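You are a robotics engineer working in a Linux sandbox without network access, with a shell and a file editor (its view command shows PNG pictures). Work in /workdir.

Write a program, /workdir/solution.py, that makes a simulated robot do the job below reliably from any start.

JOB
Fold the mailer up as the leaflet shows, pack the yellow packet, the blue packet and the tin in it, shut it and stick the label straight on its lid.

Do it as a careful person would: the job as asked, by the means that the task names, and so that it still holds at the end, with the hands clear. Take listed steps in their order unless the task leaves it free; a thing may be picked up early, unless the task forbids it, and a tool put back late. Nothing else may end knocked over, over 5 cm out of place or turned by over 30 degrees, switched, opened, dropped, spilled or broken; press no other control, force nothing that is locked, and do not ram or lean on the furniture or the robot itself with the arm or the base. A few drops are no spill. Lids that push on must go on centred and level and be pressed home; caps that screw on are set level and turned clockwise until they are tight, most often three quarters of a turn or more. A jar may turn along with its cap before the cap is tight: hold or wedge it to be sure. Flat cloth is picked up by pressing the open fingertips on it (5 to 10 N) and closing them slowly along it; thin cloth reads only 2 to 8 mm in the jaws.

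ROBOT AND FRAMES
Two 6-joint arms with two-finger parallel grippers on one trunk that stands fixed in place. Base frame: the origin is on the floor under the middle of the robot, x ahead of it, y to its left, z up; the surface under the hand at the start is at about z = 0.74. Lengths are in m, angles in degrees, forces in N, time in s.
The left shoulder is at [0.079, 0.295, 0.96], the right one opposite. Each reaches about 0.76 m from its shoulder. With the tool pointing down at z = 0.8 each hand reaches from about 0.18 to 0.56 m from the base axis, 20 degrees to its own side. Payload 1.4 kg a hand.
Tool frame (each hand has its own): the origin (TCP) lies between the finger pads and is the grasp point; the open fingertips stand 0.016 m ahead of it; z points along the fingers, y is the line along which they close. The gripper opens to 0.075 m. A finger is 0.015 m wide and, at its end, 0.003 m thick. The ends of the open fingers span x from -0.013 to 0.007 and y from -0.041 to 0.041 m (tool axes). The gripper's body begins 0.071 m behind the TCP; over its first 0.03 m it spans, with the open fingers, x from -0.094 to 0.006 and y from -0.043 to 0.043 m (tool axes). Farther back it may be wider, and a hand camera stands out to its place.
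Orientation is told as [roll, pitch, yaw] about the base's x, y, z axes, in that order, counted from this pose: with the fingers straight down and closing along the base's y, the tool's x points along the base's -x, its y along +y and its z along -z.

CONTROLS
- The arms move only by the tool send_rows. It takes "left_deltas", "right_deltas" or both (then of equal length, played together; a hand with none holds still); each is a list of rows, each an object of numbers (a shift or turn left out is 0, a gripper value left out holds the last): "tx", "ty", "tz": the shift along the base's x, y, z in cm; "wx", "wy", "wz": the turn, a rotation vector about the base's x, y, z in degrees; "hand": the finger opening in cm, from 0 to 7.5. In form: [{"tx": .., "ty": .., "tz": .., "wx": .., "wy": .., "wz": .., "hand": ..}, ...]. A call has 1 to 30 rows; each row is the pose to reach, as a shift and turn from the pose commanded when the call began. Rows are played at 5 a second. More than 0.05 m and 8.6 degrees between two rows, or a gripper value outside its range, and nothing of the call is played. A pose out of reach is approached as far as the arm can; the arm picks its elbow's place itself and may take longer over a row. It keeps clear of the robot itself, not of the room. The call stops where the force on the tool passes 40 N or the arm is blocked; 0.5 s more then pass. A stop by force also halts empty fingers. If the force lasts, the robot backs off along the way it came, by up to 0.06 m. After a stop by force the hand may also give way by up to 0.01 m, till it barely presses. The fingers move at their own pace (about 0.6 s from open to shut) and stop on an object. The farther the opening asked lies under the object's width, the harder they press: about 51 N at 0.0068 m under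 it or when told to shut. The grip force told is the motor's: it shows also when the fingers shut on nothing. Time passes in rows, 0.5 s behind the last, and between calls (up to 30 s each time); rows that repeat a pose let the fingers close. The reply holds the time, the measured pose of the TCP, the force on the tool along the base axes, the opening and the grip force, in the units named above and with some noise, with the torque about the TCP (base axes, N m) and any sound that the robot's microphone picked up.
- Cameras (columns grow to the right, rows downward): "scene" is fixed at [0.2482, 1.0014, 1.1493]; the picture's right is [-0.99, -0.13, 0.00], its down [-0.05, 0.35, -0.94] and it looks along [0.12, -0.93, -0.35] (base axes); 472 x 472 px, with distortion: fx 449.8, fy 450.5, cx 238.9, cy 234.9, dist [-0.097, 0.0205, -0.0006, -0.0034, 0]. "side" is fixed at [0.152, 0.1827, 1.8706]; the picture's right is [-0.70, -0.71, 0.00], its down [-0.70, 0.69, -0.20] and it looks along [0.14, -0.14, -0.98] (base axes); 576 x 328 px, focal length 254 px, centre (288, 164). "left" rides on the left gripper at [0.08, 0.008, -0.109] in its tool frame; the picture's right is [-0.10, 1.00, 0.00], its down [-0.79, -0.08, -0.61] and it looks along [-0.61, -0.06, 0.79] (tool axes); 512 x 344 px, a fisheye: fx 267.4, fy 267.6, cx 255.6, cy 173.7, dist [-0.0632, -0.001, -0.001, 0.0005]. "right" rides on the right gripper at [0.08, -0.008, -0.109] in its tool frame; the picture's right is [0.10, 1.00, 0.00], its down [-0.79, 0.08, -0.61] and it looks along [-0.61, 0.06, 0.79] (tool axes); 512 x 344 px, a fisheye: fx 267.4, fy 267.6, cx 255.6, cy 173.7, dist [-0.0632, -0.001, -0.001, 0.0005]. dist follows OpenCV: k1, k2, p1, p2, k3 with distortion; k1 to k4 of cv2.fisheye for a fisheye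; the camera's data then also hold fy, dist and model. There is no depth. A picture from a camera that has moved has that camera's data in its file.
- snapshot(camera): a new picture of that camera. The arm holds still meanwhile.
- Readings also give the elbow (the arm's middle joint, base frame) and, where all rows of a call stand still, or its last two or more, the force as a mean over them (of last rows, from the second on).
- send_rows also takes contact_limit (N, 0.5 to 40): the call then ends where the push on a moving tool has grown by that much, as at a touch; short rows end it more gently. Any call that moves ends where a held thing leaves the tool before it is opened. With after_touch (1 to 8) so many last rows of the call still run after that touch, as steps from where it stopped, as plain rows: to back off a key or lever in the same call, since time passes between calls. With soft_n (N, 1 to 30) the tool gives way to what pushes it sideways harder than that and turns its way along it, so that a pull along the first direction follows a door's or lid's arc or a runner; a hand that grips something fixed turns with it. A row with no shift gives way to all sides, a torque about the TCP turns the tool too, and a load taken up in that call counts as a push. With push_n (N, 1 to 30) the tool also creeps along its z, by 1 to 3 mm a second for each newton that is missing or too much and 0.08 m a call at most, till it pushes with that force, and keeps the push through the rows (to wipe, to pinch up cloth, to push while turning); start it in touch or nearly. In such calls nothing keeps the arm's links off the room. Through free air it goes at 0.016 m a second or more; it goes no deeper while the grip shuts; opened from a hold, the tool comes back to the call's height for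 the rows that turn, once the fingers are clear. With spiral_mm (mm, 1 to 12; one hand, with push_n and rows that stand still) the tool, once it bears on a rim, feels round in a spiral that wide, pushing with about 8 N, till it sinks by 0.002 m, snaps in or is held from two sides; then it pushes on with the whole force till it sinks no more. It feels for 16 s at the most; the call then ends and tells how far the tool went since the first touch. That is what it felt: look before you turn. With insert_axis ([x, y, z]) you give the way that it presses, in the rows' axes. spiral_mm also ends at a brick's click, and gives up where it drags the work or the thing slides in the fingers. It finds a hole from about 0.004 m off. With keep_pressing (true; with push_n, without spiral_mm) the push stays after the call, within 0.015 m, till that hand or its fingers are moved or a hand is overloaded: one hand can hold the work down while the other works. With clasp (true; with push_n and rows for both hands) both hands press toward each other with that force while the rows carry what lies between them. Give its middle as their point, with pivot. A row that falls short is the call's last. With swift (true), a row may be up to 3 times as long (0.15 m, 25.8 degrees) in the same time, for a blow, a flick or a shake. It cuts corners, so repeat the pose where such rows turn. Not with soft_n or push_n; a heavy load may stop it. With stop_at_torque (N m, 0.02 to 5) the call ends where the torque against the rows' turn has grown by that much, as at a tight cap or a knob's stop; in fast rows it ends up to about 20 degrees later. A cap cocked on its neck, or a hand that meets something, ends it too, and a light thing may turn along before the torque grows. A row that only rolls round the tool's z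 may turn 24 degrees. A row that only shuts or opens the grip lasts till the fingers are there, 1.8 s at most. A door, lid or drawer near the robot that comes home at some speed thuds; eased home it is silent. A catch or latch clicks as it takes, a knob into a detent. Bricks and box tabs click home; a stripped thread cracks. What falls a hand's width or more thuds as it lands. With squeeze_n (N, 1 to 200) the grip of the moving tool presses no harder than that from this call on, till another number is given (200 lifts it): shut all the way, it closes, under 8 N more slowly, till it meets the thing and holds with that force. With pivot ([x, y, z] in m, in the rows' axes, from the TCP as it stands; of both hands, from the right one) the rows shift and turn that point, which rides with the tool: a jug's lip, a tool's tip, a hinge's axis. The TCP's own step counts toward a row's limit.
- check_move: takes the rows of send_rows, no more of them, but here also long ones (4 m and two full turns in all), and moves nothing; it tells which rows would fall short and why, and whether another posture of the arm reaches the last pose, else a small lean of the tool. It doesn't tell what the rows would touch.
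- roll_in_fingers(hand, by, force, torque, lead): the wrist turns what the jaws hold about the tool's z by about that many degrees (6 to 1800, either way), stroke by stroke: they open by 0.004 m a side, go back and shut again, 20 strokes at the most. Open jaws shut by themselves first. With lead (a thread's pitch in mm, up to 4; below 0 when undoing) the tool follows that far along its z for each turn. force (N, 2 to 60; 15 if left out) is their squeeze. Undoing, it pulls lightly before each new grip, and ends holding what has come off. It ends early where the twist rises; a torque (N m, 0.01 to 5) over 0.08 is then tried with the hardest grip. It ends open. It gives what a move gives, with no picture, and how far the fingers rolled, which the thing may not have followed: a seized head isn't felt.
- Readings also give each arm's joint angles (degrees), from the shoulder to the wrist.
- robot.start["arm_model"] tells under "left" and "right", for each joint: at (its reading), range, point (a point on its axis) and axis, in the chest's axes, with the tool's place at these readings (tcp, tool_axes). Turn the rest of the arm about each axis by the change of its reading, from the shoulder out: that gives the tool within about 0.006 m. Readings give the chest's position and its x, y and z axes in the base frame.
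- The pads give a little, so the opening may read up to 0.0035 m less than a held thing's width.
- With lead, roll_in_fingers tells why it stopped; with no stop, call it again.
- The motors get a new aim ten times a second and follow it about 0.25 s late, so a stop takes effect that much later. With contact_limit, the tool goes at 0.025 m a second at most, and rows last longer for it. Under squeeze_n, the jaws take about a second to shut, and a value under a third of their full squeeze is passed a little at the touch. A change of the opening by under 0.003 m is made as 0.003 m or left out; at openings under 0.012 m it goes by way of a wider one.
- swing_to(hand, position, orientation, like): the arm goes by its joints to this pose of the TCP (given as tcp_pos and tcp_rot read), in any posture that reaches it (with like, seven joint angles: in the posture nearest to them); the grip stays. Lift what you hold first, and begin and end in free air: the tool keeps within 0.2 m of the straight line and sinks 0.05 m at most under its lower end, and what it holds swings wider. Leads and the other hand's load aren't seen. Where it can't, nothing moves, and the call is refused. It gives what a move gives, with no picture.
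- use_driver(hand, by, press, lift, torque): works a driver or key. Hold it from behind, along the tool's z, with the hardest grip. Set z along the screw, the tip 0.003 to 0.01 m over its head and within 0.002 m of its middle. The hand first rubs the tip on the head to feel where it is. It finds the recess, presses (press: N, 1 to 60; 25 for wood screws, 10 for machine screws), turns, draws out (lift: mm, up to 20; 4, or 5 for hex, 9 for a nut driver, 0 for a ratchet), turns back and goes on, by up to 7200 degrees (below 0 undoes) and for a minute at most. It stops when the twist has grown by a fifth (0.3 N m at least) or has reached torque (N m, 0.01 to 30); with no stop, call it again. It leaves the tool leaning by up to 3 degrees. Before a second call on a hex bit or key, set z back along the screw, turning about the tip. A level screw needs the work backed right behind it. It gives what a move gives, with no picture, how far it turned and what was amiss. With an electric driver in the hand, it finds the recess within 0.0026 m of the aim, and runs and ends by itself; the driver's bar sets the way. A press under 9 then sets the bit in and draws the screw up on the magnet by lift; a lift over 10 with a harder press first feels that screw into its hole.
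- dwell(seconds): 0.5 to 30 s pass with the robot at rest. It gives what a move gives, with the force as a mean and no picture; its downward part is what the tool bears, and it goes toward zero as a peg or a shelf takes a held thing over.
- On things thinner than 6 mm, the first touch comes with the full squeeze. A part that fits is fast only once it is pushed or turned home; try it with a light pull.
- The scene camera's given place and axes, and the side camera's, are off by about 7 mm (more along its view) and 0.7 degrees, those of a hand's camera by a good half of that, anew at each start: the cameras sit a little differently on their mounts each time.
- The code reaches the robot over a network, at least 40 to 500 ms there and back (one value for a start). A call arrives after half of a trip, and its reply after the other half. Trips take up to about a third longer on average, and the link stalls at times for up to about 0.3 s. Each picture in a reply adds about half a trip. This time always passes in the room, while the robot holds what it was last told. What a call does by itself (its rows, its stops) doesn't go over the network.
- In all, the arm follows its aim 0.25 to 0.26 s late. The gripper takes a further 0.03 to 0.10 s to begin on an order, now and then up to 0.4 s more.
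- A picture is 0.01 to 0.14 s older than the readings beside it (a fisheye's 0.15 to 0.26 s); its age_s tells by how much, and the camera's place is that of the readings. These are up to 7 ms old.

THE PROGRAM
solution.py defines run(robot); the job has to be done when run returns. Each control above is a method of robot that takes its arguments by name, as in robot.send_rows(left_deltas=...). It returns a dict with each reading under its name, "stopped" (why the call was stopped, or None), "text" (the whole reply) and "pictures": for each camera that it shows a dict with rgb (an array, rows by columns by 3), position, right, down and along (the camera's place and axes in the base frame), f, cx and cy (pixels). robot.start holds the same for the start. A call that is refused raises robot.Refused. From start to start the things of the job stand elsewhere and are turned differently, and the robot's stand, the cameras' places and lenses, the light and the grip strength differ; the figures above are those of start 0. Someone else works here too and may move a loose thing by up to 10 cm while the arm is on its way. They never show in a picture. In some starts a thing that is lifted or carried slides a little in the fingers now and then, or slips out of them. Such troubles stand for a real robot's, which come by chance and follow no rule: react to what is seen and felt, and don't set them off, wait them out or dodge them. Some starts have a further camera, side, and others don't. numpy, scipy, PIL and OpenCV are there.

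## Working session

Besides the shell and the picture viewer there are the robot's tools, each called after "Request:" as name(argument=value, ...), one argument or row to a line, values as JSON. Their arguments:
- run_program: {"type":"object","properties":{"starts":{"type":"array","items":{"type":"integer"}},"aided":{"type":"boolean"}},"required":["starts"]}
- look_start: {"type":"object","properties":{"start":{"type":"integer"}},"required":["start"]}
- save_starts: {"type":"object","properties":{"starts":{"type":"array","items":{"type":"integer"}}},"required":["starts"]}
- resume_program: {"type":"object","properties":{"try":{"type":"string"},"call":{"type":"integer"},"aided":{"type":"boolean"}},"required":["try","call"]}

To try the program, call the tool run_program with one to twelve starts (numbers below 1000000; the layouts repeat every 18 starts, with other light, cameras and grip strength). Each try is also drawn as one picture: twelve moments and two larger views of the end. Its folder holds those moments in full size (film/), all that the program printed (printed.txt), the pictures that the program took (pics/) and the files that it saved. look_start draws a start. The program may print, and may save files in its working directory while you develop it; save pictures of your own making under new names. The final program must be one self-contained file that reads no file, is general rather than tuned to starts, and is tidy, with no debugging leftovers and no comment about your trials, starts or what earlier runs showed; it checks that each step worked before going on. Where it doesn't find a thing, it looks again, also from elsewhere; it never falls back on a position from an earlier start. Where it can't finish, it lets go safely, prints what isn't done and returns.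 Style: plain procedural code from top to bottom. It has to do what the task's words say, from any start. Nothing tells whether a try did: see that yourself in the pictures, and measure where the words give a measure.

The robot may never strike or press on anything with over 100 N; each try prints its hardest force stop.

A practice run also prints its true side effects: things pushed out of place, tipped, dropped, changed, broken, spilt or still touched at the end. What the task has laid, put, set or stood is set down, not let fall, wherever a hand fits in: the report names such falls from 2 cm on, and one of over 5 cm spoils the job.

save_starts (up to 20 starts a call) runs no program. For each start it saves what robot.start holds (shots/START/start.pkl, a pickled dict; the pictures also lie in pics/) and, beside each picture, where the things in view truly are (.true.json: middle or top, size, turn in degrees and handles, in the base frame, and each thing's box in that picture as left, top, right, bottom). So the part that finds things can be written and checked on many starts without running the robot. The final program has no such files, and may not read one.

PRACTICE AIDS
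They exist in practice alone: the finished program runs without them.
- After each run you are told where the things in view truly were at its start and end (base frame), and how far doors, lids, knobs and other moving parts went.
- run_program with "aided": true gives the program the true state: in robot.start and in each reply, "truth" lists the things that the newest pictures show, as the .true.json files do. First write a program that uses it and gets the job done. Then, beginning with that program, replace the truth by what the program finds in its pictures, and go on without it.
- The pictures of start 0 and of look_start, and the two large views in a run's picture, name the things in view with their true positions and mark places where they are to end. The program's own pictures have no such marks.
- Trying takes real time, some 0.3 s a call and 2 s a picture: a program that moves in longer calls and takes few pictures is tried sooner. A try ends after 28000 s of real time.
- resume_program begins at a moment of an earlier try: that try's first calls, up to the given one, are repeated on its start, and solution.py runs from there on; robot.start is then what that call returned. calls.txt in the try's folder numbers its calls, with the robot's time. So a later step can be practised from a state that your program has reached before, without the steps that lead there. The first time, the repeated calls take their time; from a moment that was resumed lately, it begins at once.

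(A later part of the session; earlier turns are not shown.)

View /workdir/tmp/a.png

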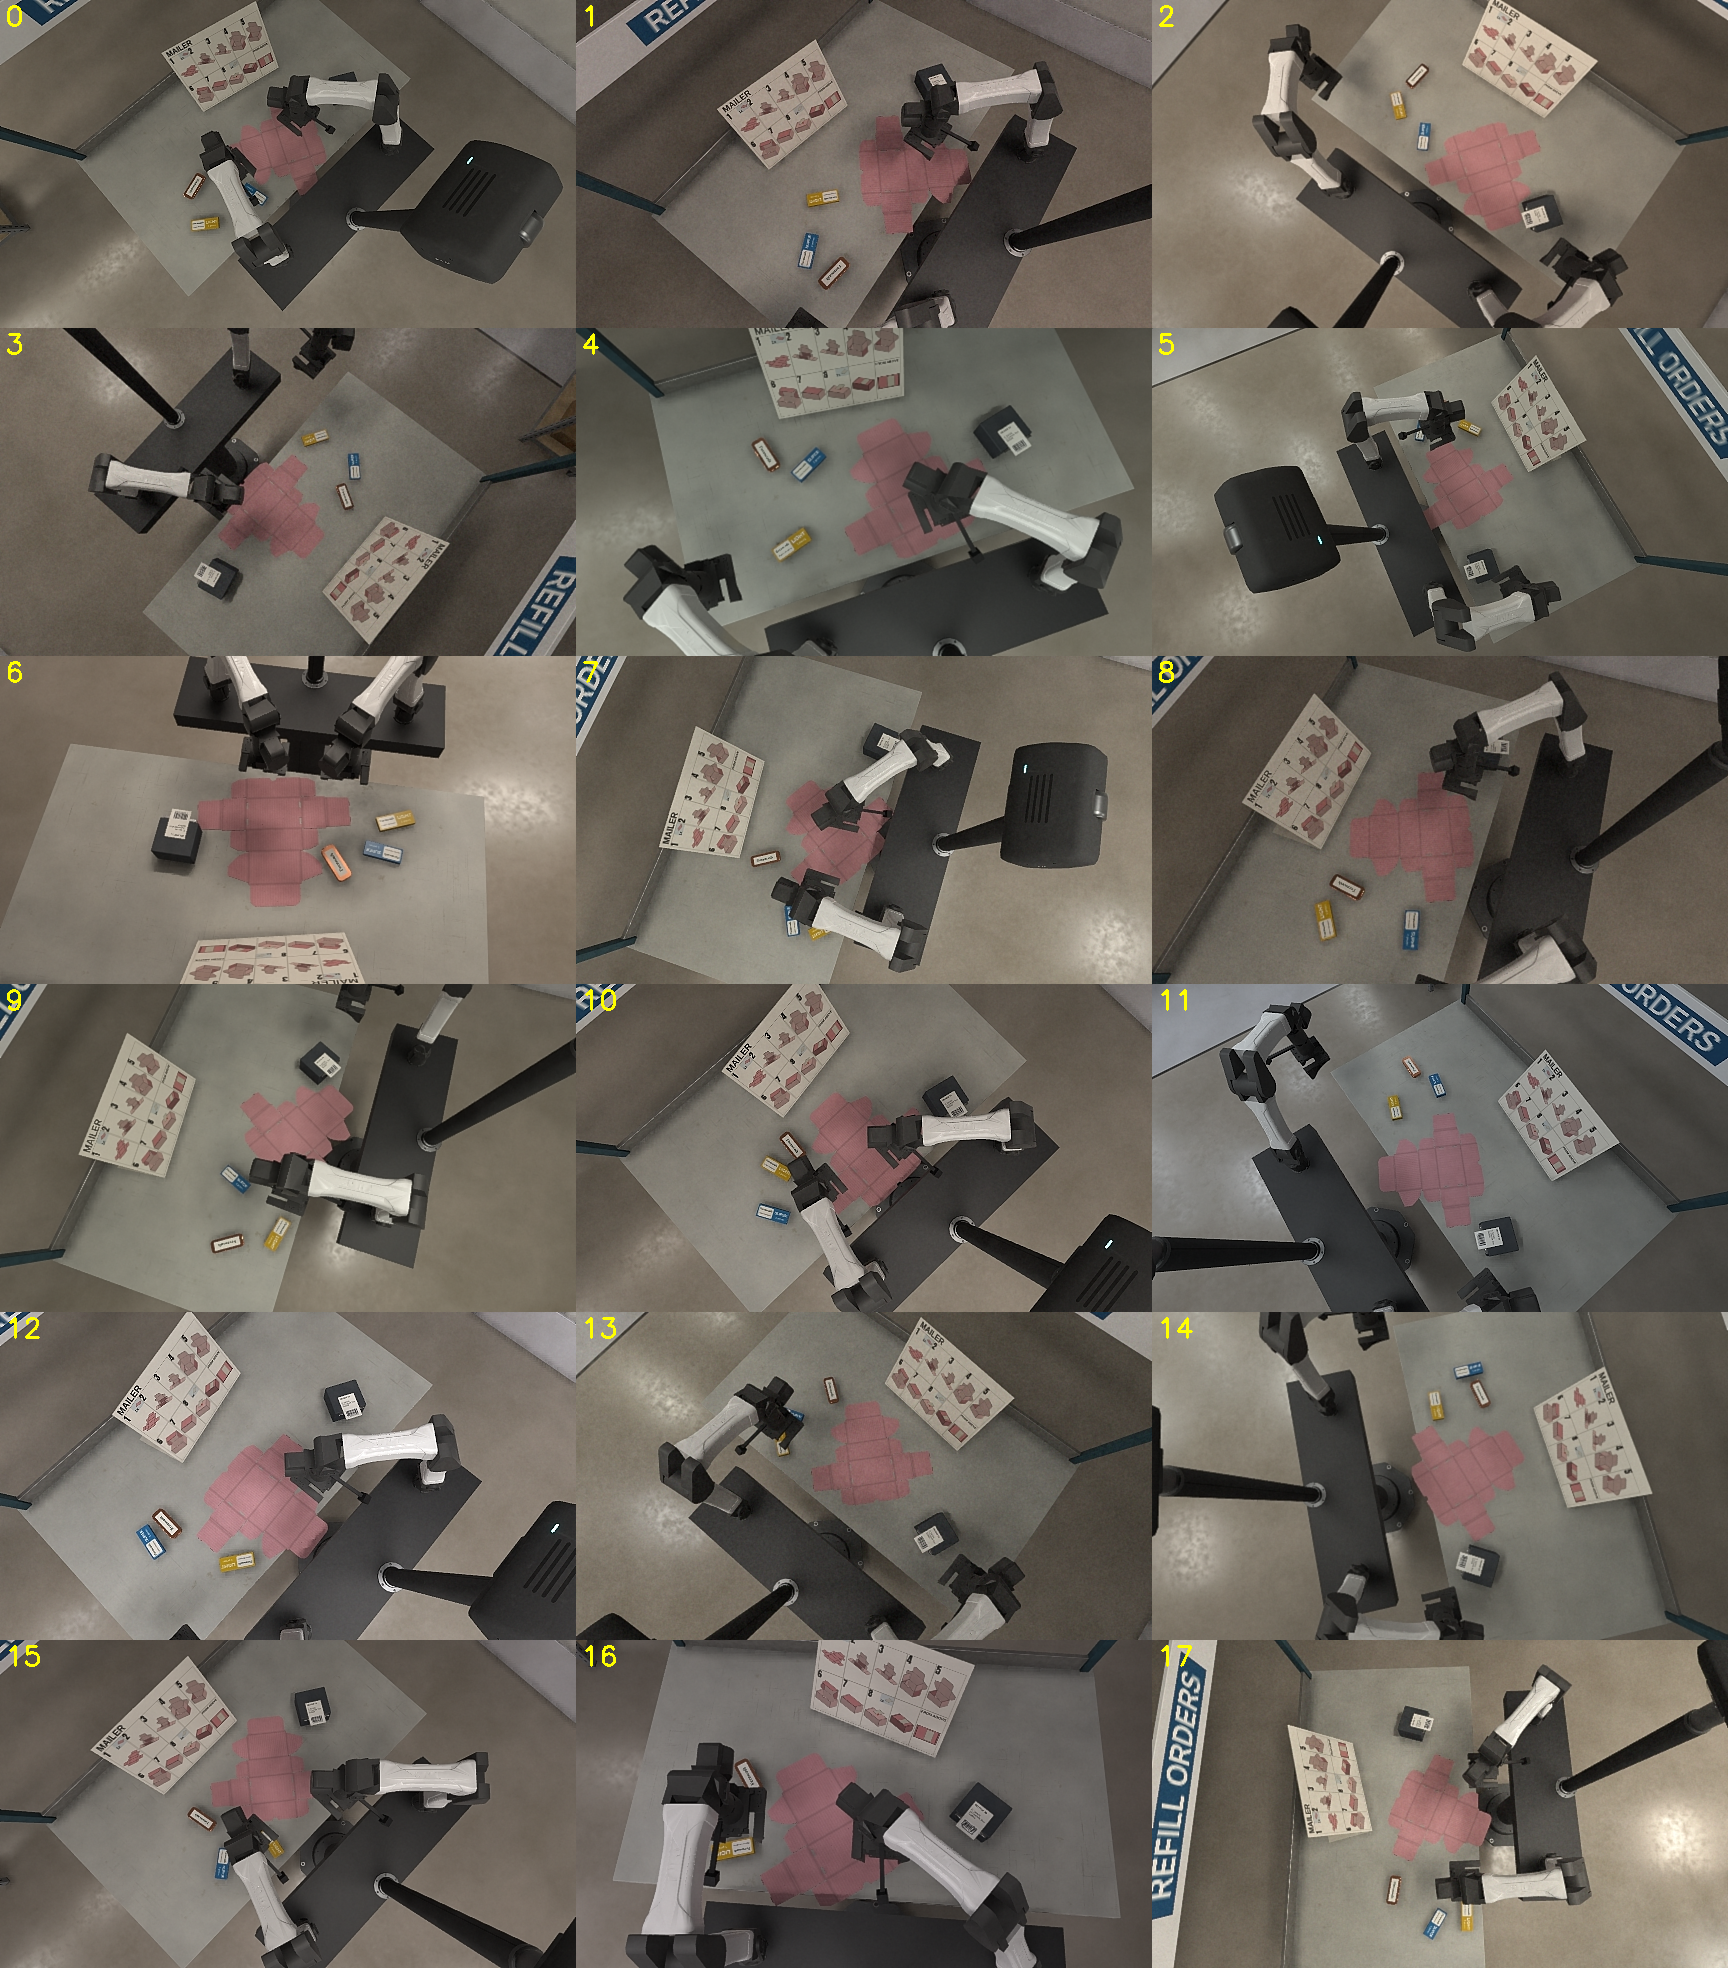

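View /workdir/tmp/b.png

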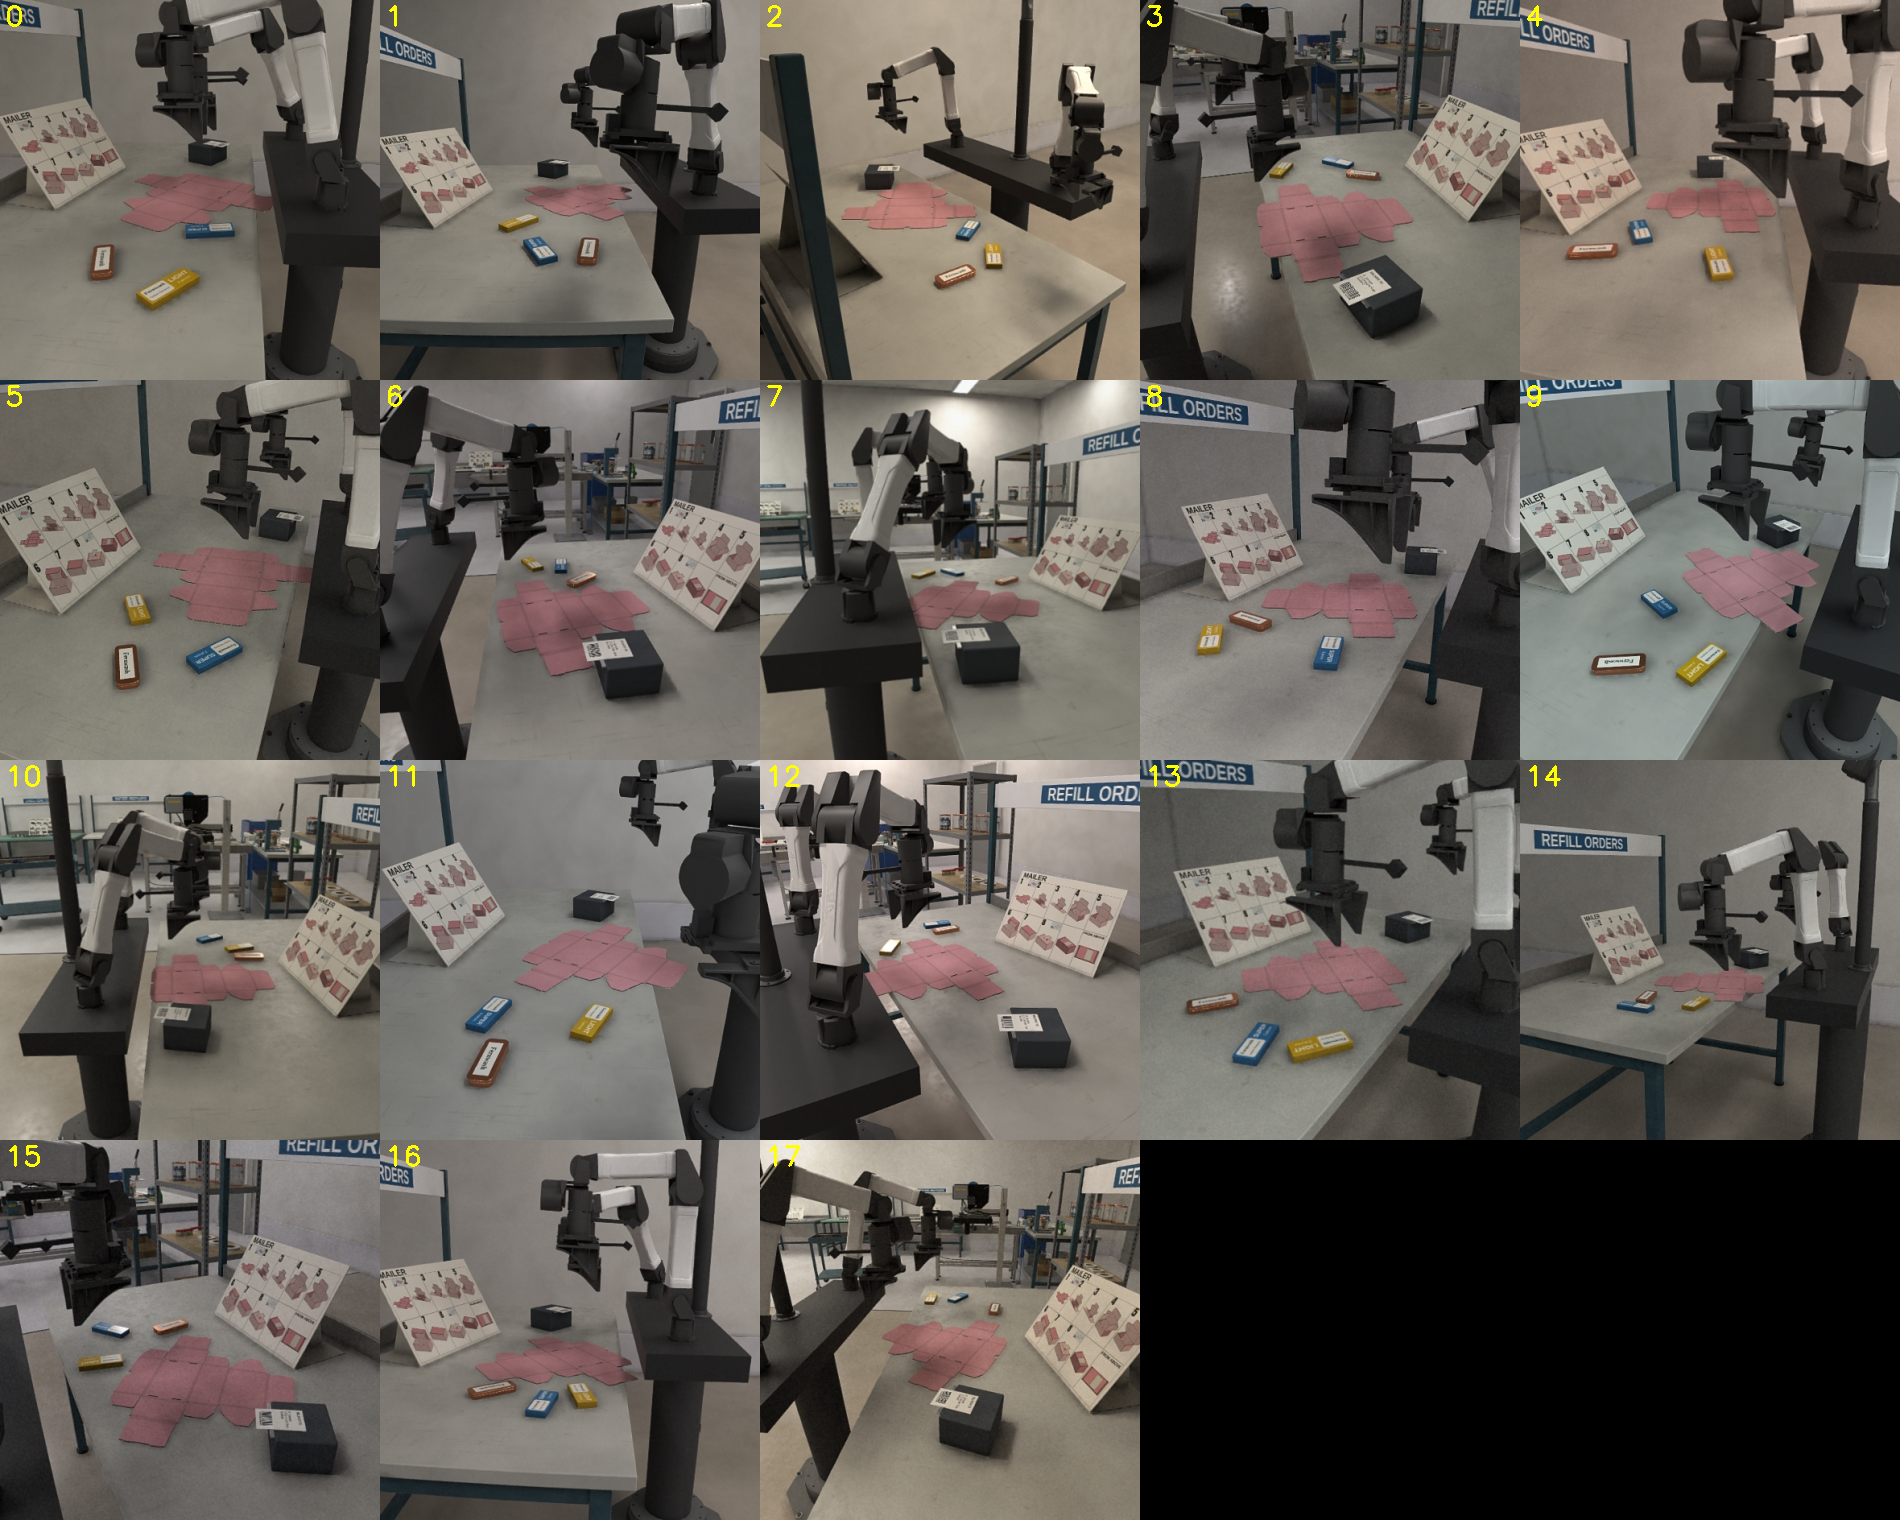

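```bash
cd /workdir; cat > solution.py <<'E'
import numpy as np
from scipy.spatial.transform import Rotation as Rot
R0=np.diag([-1.,1,-1])
def rpy(r): return Rot.from_euler('xyz',r,degrees=True).as_matrix()@R0
CMD={}
def move(robot,h,p,r,hand=None):
    p0,Ra=CMD[h]; Rb=rpy(r); p=np.array(p,float)
    w=Rot.from_matrix(Rb@Ra.T).as_rotvec(degrees=True); d=p-p0
    n=int(max(1,np.ceil(np.linalg.norm(d)/0.03),np.ceil(np.linalg.norm(w)/7)))
    rows=[]
    for i in list(range(1,n+1))+[n,n]:
        s=i/n
        row=dict(zip(['tx','ty','tz','wx','wy','wz'],map(float,[*(d*s*100),*(w*s)])))
        if hand is not None: row['hand']=hand
        rows.append(row)
    o=robot.send_rows(**{h+'_deltas':rows})
    CMD[h]=(p,Rb)
    print(h,p,r,'->',o[h+'_tcp_pos'],o[h+'_tcp_rot'],o['stopped'],list(o['pictures']))
    return o
def run(robot):
    s=robot.start
    print([k for k in s]); print(s.get('truth'))
    for h in ['left','right']: CMD[h]=(np.array(s[h+'_tcp_pos']),rpy(s[h+'_tcp_rot']))
    o=move(robot,'right',[0.5,-0.15,0.98],[0,-40,-15]); print(o['text'])
    o=robot.snapshot(camera='right'); print(o['text'], list(o))
    move(robot,'right',[0.6,-0.08,0.97],[0,-50,-15]); robot.snapshot(camera='right')
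    move(robot,'right',[0.6,-0.2,0.97],[0,-50,-15]); robot.snapshot(camera='right')
    move(robot,'right',[0.58,-0.08,0.89],[0,-50,-15]); robot.snapshot(camera='right')
    move(robot,'right',[0.58,-0.2,0.89],[0,-50,-15]); robot.snapshot(camera='right')
    move(robot,'right',[0.45,-0.2,0.95],[0,0,0])
    move(robot,'right',[0.37,-0.384,0.88],[0,0,0]); robot.snapshot(camera='right')
    move(robot,'right',[0.44,-0.064,0.88],[0,0,0]); robot.snapshot(camera='right')
    move(robot,'right',[0.44,-0.064,0.88],[0,0,0],hand=0); robot.snapshot(camera='right')
    robot.snapshot(camera='scene')
    o=robot.check_move(right_deltas=[{'tx':50}]); print(o)
E
```

```text
(no output)
```

Request:
run_program(
  starts=[0],
  aided=true,
)

```text
start 0: the program ran to its end; ended at 22 s after 19 calls; force stops 0; side effects: none; picture: runs/002_start0/film.png
truly, at the start (base frame, m): mailer middle [0.37, -0.064, 0.741], turned -26.0 degrees; packet middle [0.37, 0.46, 0.748], turned -127.0 degrees; mailer inside top [0.372, -0.061, 0.743], turned -26.0 degrees; packet middle [0.317, 0.224, 0.748], turned 11.0 degrees; tin middle [0.525, 0.387, 0.748], turned 108.0 degrees; label middle [0.346, -0.384, 0.815], turned -119.0 degrees; mailer front wall middle [0.331, -0.145, 0.741], turned to 0.0 degrees (shut 90.0, open 0.0); mailer left front ear middle [0.231, -0.095, 0.741], turned to -0.0 degrees (shut 90.0, open 0.0); mailer left outer wall middle [0.256, -0.008, 0.741], turned to -0.0 degrees (shut 90.0, open 0.0); mailer right front ear middle [0.431, -0.194, 0.741], turned to -0.0 degrees (shut 90.0, open 0.0); mailer back wall middle [0.41, 0.017, 0.741], turned to -0.0 degrees (shut 90.0, open 0.0); mailer left lid wing middle [0.354, 0.143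, 0.741], turned to 0.0 degrees (shut 90.0, open 0.0); mailer right outer wall middle [0.485, -0.121, 0.741], turned to -0.0 degrees (shut 90.0, open 0.0); mailer left wall top middle [0.22, 0.009, 0.741], turned to -0.0 degrees (shut 90.0, open 0.0); mailer left back ear middle [0.31, 0.065, 0.741], turned to 0.0 degrees (shut 90.0, open 0.0); mailer right back ear middle [0.51, -0.034, 0.741], turned to 0.0 degrees (shut 90.0, open 0.0)
truly, at the end (base frame, m): mailer middle [0.37, -0.064, 0.741], turned -26.0 degrees; packet middle [0.37, 0.46, 0.748], turned -127.0 degrees; mailer inside top [0.372, -0.061, 0.743], turned -26.0 degrees; packet middle [0.317, 0.224, 0.748], turned 11.0 degrees; tin middle [0.525, 0.387, 0.748], turned 108.0 degrees; label middle [0.346, -0.384, 0.815], turned -119.0 degrees; mailer right outer wall middle [0.485, -0.121, 0.741], turned to -0.0 degrees (shut 90.0, open 0.0); mailer right back ear middle [0.51, -0.034, 0.741], turned to 0.0 degrees (shut 90.0, open 0.0); mailer right wall top middle [0.521, -0.138, 0.741], turned to 0.0 degrees (shut 90.0, open 0.0); mailer back wall middle [0.41, 0.017, 0.741], turned to -0.0 degrees (shut 90.0, open 0.0); mailer right front ear middle [0.431, -0.194, 0.741], turned to -0.0 degrees (shut 90.0, open 0.0); mailer front wall middle [0.331, -0.145, 0.741], turned to 0.0 degrees (shut 90.0, open 0.0); mailer right inner wall middle [0.556, -0.156, 0.741], turned to 0.0 degrees (shut 90.0, open 0.0); mailer right lid wing middle [0.545, 0.049, 0.741], turned to 0.0 degrees (shut 90.0, open 0.0); mailer lid middle [0.45, 0.097, 0.741], turned to -0.0 degrees (shut 90.0, open 0.0); mailer left back ear middle [0.31, 0.065, 0.741], turned to 0.0 degrees (shut 90.0, open 0.0)
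truly, parts that move: mailer front wall turns from 90 (shut) to 0 (open) degrees: 0 at the start, 0 to 0 on the way, 0 at the end; mailer left front ear turns from 90 (shut) to 0 (open) degrees: -0 at the start, -0 to -0 on the way, -0 at the end; mailer left outer wall turns from 90 (shut) to 0 (open) degrees: -0 at the start, -0 to -0 on the way, -0 at the end; mailer right front ear turns from 90 (shut) to 0 (open) degrees: -0 at the start, -0 to -0 on the way, -0 at the end; mailer back wall turns from 90 (shut) to 0 (open) degrees: -0 at the start, -0 to -0 on the way, -0 at the end; mailer left lid wing turns from 90 (shut) to 0 (open) degrees: 0 at the start, 0 to 0 on the way, 0 at the end; mailer right outer wall turns from 90 (shut) to 0 (open) degrees: -0 at the start, -0 to -0 on the way, -0 at the end; mailer left wall top turns from 90 (shut) to 0 (open) degrees: -0 at the start, -0 to -0 on the way, -0 at the end
 [0.372, -0.061, 0.743], 'size': [0.137, 0.081], 'yaw': -26.0}, {'name': 'packet', 'centre': [0.317, 0.224, 0.748], 'size': [0.116, 0.046, 0.016], 'yaw': 11.0, 'tilt': 0, 'foot_top_z': [0.74, 0.756]}, {'name': 'tin', 'centre': [0.525, 0.387, 0.748], 'size': [0.116, 0.046, 0.016], 'yaw': 108.0, 'tilt': 0, 'foot_top_z': [0.74, 0.756]}, {'name': 'label', 'centre': [0.346, -0.384, 0.815], 'size': [0.06, 0.09, 0.0], 'yaw': -119.0, 'tilt': 0, 'foot_top_z': [0.814, 0.816]}, {'name': 'mailer right outer wall', 'centre': [0.485, -0.121, 0.741], 'moves': 'turns', 'axis': [-0.44, -0.9, 0.0], 'pivot': [0.452, -0.104, 0.741], 'now': -0.0, 'shut_open': [90.0, 0.0]}, {'name': 'mailer right back ear', 'centre': [0.51, -0.034, 0.741], 'handles': [[0.524, -0.045, 0.741]], 'moves': 'turns', 'axis': [-0.44, -0.9, 0.0], 'pivot': [0.489, -0.021, 0.741], 'now': 0.0, 'shut_open':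 [90.0, 0.0]}, {'name': 'mailer right wall top', 'centre': [0.521, -0.138, 0.741], 'moves': 'turns', 'axis': [-0.44, -0.9, 0.0], 'pivot': [0.518, -0.137, 0.741], 'now': 0.0, 'shut_open': [90.0, 0.0]}, {'name': 'mailer back wall', 'centre': [0.41, 0.017, 0.741], 'moves': 'turns', 'axis': [0.9, -0.44, 0.0], 'pivot': [0.394, -0.016, 0.741], 'now': -0.0, 'shut_open': [90.0, 0.0]}, {'name': 'mailer right front ear', 'centre': [0.431, -0.194, 0.741], 'handles': [[0.449, -0.198, 0.741]], 'moves': 'turns', 'axis': [-0.44, -0.9, 0.0], 'pivot': [0.409, -0.185, 0.741], 'now': -0.0, 'shut_open': [90.0, 0.0]}, {'name': 'mailer front wall', 'centre': [0.331, -0.145, 0.741], 'moves': 'turns', 'axis': [-0.9, 0.44, 0.0], 'pivot': [0.347, -0.113, 0.741], 'now': 0.0, 'shut_open': [90.0, 0.0]}, {'name': 'mailer right inner wall', 'centre': [0.556, -0.156, 0.741], 'handles': [[0.581, -0.168, 0.741]], 'moves': 'turns', 'axis': [-0.44, -0.9, 0.0], 'pivot': [0.524, -0.14, 0.741], 'now': 0.0, 'shut_open': [90.0, 0.0]}, {'name': 'mailer right lid wing', 'centre': [0.545, 0.049, 0.741], 'handles': [[0.575, 0.045, 0.741]], 'moves': 'turns', 'axis': [-0.44, -0.9, 0.0], 'pivot': [0.52, 0.06, 0.741], 'now': 0.0, 'shut_open': [90.0, 0.0]}, {'name': 'mailer lid', 'centre': [0.45, 0.097, 0.741], 'moves': 'turns', 'axis': [0.9, -0.44, 0.0], 'pivot': [0.427, 0.05, 0.741], 'now': -0.0, 'shut_open': [90.0, 0.0]}, {'name': 'mailer left back ear', 'centre': [0.31, 0.065, 0.741], 'handles': [[0.292, 0.069, 0.741]], 'moves': 'turns', 'axis': [0.44, 0.9, 0.0], 'pivot': [0.332, 0.056, 0.741], 'now': 0.0, 'shut_open': [90.0, 0.0]}], 'pictures': {}}
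```

```bash
cd /workdir; ls -R runs/002_start0; cat runs/002_start0/calls.txt | cut -c1-200; cut -c1-400 runs/002_start0/printed.txt | head -70
```

```text
runs/002_start0:
calls.txt
film
film.png
pics
printed.txt
solution.py

runs/002_start0/film:
00_0s.png
01_0s.png
02_7s.png
03_7s.png
04_14s.png
05_14s.png
06_20s.png
07_20s.png
08_22s.png
09_22s.png
10_22s.png
11_22s.png

runs/002_start0/pics:
000_left.json
000_left.png
000_right.json
000_right.png
000_scene.json
000_scene.png
000_side.json
000_side.png
002_right.json
002_right.png
004_right.json
004_right.png
007_right.json
007_right.png
009_right.json
009_right.png
011_right.json
011_right.png
015_right.json
015_right.png
018_right.json
018_right.png
020_right.json
020_right.png
021_scene.json
021_scene.png
1 2.4 s send_rows
2 2.5 s snapshot
3 4.5 s send_rows
4 4.6 s snapshot
5 6.7 s send_rows
6 6.8 s snapshot
7 8.9 s send_rows
8 9.0 s snapshot
9 11.0 s send_rows
10 11.1 s snapshot
11 13.8 s send_rows
12 16.4 s send_rows
13 16.5 s snapshot
14 19.8 s send_rows
15 19.9 s snapshot
16 21.6 s send_rows
17 21.7 s snapshot
18 21.8 s snapshot
19 22.0 s check_move
['stopped', 'text', 'clock', 'left_tcp_pos', 'left_tcp_rot', 'left_ft_force', 'left_ft_torque', 'left_grip_width', 'left_finger_force', 'left_joint angles', 'left_elbow', 'right_tcp_pos', 'right_tcp_rot', 'right_ft_force', 'right_ft_torque', 'right_grip_width', 'right_finger_force', 'right_joint angles', 'right_elbow', 'chest position', 'chest axes', 'truth', 'pictures', 'arm_model']
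[{'name': 'mailer', 'centre': [0.37, -0.064, 0.741], 'size': [0.181, 0.108, 0.003], 'yaw': -26.0, 'tilt': 0, 'foot_top_z': [0.74, 0.743]}, {'name': 'packet', 'centre': [0.37, 0.46, 0.748], 'size': [0.116, 0.046, 0.016], 'yaw': -127.0, 'tilt': 0, 'foot_top_z': [0.74, 0.756]}, {'name': 'mailer inside', 'top': [0.372, -0.061, 0.743], 'size': [0.137, 0.081], 'yaw': -26.0}, {'name': 'packet', 'centre':
right [ 0.5  -0.15  0.98] [0, -40, -15] -> [0.4992, -0.1498, 0.9799] [0.2, -39.8, -15.1] None []
clock: 2.4
left_tcp_pos: [0.3338, 0.2146, 0.9891]
left_tcp_rot: [0.3, -0.4, 0.1]
left_ft_force: [-1.3, -0.6, 0.1]
left_mean force: [0.05, 0.15, -0.16]
left_ft_torque: [-0.02, -0.01, 0.02]
left_grip_width: 0.0751
left_finger_force: 0.1
left_joint angles: [15.3, 12.3, 0.0, 88.8, 78.6, 90.4, 15.3]
left_elbow: [0.133, 0.28, 1.218]
right_tcp_pos: [0.4992, -0.1498, 0.9799]
right_tcp_rot: [0.2, -39.8, -15.1]
right_ft_force: [0.4, -0.2, 0.1]
right_mean force: [0.34, -0.08, 0.39]
right_ft_torque: [0.0, 0.0, 0.01]
right_grip_width: 0.0751
right_finger_force: 0.0
right_joint angles: [24.6, 20.7, 0.0, 85.1, 41.4, 114.0, 32.4]
right_elbow: [0.1631, -0.2531, 1.2072]
right joints allow a turn about the tool's z of: [80.0, -150.0]
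chest position: [-0.0001, -0.0001, 0.96]
chest axes: [[1.0, 0.0, 0.0], [0.0, 1.0, 0.0], [0.0, 0.0, 1.0]]
taken ['stopped', 'text', 'taken', 'truth', 'pictures']
right [ 0.6  -0.08  0.97] [0, -50, -15] -> [0.6005, -0.0816, 0.9721] [1.2, -50.1, -16.2] None []
right [ 0.6  -0.2   0.97] [0, -50, -15] -> [0.5996, -0.2005, 0.966] [-0.6, -49.4, -14.8] None []
right [ 0.58 -0.08  0.89] [0, -50, -15] -> [0.5785, -0.0809, 0.8907] [-0.1, -49.7, -14.7] None []
right [ 0.58 -0.2   0.89] [0, -50, -15] -> [0.5796, -0.2007, 0.8864] [-0.7, -49.4, -14.7] None []
right [ 0.45 -0.2   0.95] [0, 0, 0] -> [0.456, -0.1987, 0.9513] [0.2, -1.6, 0.0] None []
right [ 0.37  -0.384  0.88 ] [0, 0, 0] -> [0.3676, -0.3861, 0.8786] [-0.4, 0.9, -0.2] None []
right [ 0.44  -0.064  0.88 ] [0, 0, 0] -> [0.4413, -0.0642, 0.8812] [0.4, -0.4, -0.1] None []
right [ 0.44  -0.064  0.88 ] [0, 0, 0] -> [0.4404, -0.0646, 0.8824] [0.2, -0.3, -0.1] None []
{'stopped': None, 'text': 'right hand would fall short: row 1 (row 1: joint 4 at its end (1 is at the shoulder); short by 0.474 m and 0.0 degrees; no clear posture reaches the last pose from here)', 'right hand would fall short': 'row 1 (row 1: joint 4 at its end (1 is at the shoulder); short by 0.474 m and 0.0 degrees; no clear posture reaches the last pose from here)', 'truth': [{'name': 'mailer
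```

```bash
cd /workdir; mkdir -p tools; cat > tools/sheet.py <<'E'
#!/usr/bin/env python3
"""sheet.py out cols scale [rot180] files..."""
import sys,cv2,numpy as np,os
out,cols,scale=sys.argv[1],int(sys.argv[2]),float(sys.argv[3]); fs=sys.argv[4:]
rot=False
if fs[0]=='rot': rot=True; fs=fs[1:]
ims=[]
for f in fs:
    im=cv2.imread(f)
    if rot: im=im[::-1,::-1]
    im=cv2.resize(im,None,fx=scale,fy=scale,interpolation=cv2.INTER_CUBIC if scale>1 else cv2.INTER_AREA)
    cv2.putText(im,os.path.basename(f)[:-4],(4,14),0,0.45,(0,255,255),1); ims.append(im)
H=max(i.shape[0] for i in ims); W=max(i.shape[1] for i in ims)
ims=[cv2.copyMakeBorder(i,0,H-i.shape[0],0,W-i.shape[1],cv2.BORDER_CONSTANT) for i in ims]
while len(ims)%cols: ims.append(np.zeros_like(ims[0]))
cv2.imwrite(out,np.vstack([np.hstack(ims[i:i+cols]) for i in range(0,len(ims),cols)]))
E
P=runs/002_start0/pics; python3 tools/sheet.py tmp/a.png 2 1.8 rot $P/002_right.png $P/004_right.png $P/007_right.png $P/009_right.png $P/011_right.png $P/015_right.png;  python3 tools/sheet.py tmp/b.png 2 1.8 $P/018_right.png $P/020_right.png
```

```text
(no output)
```

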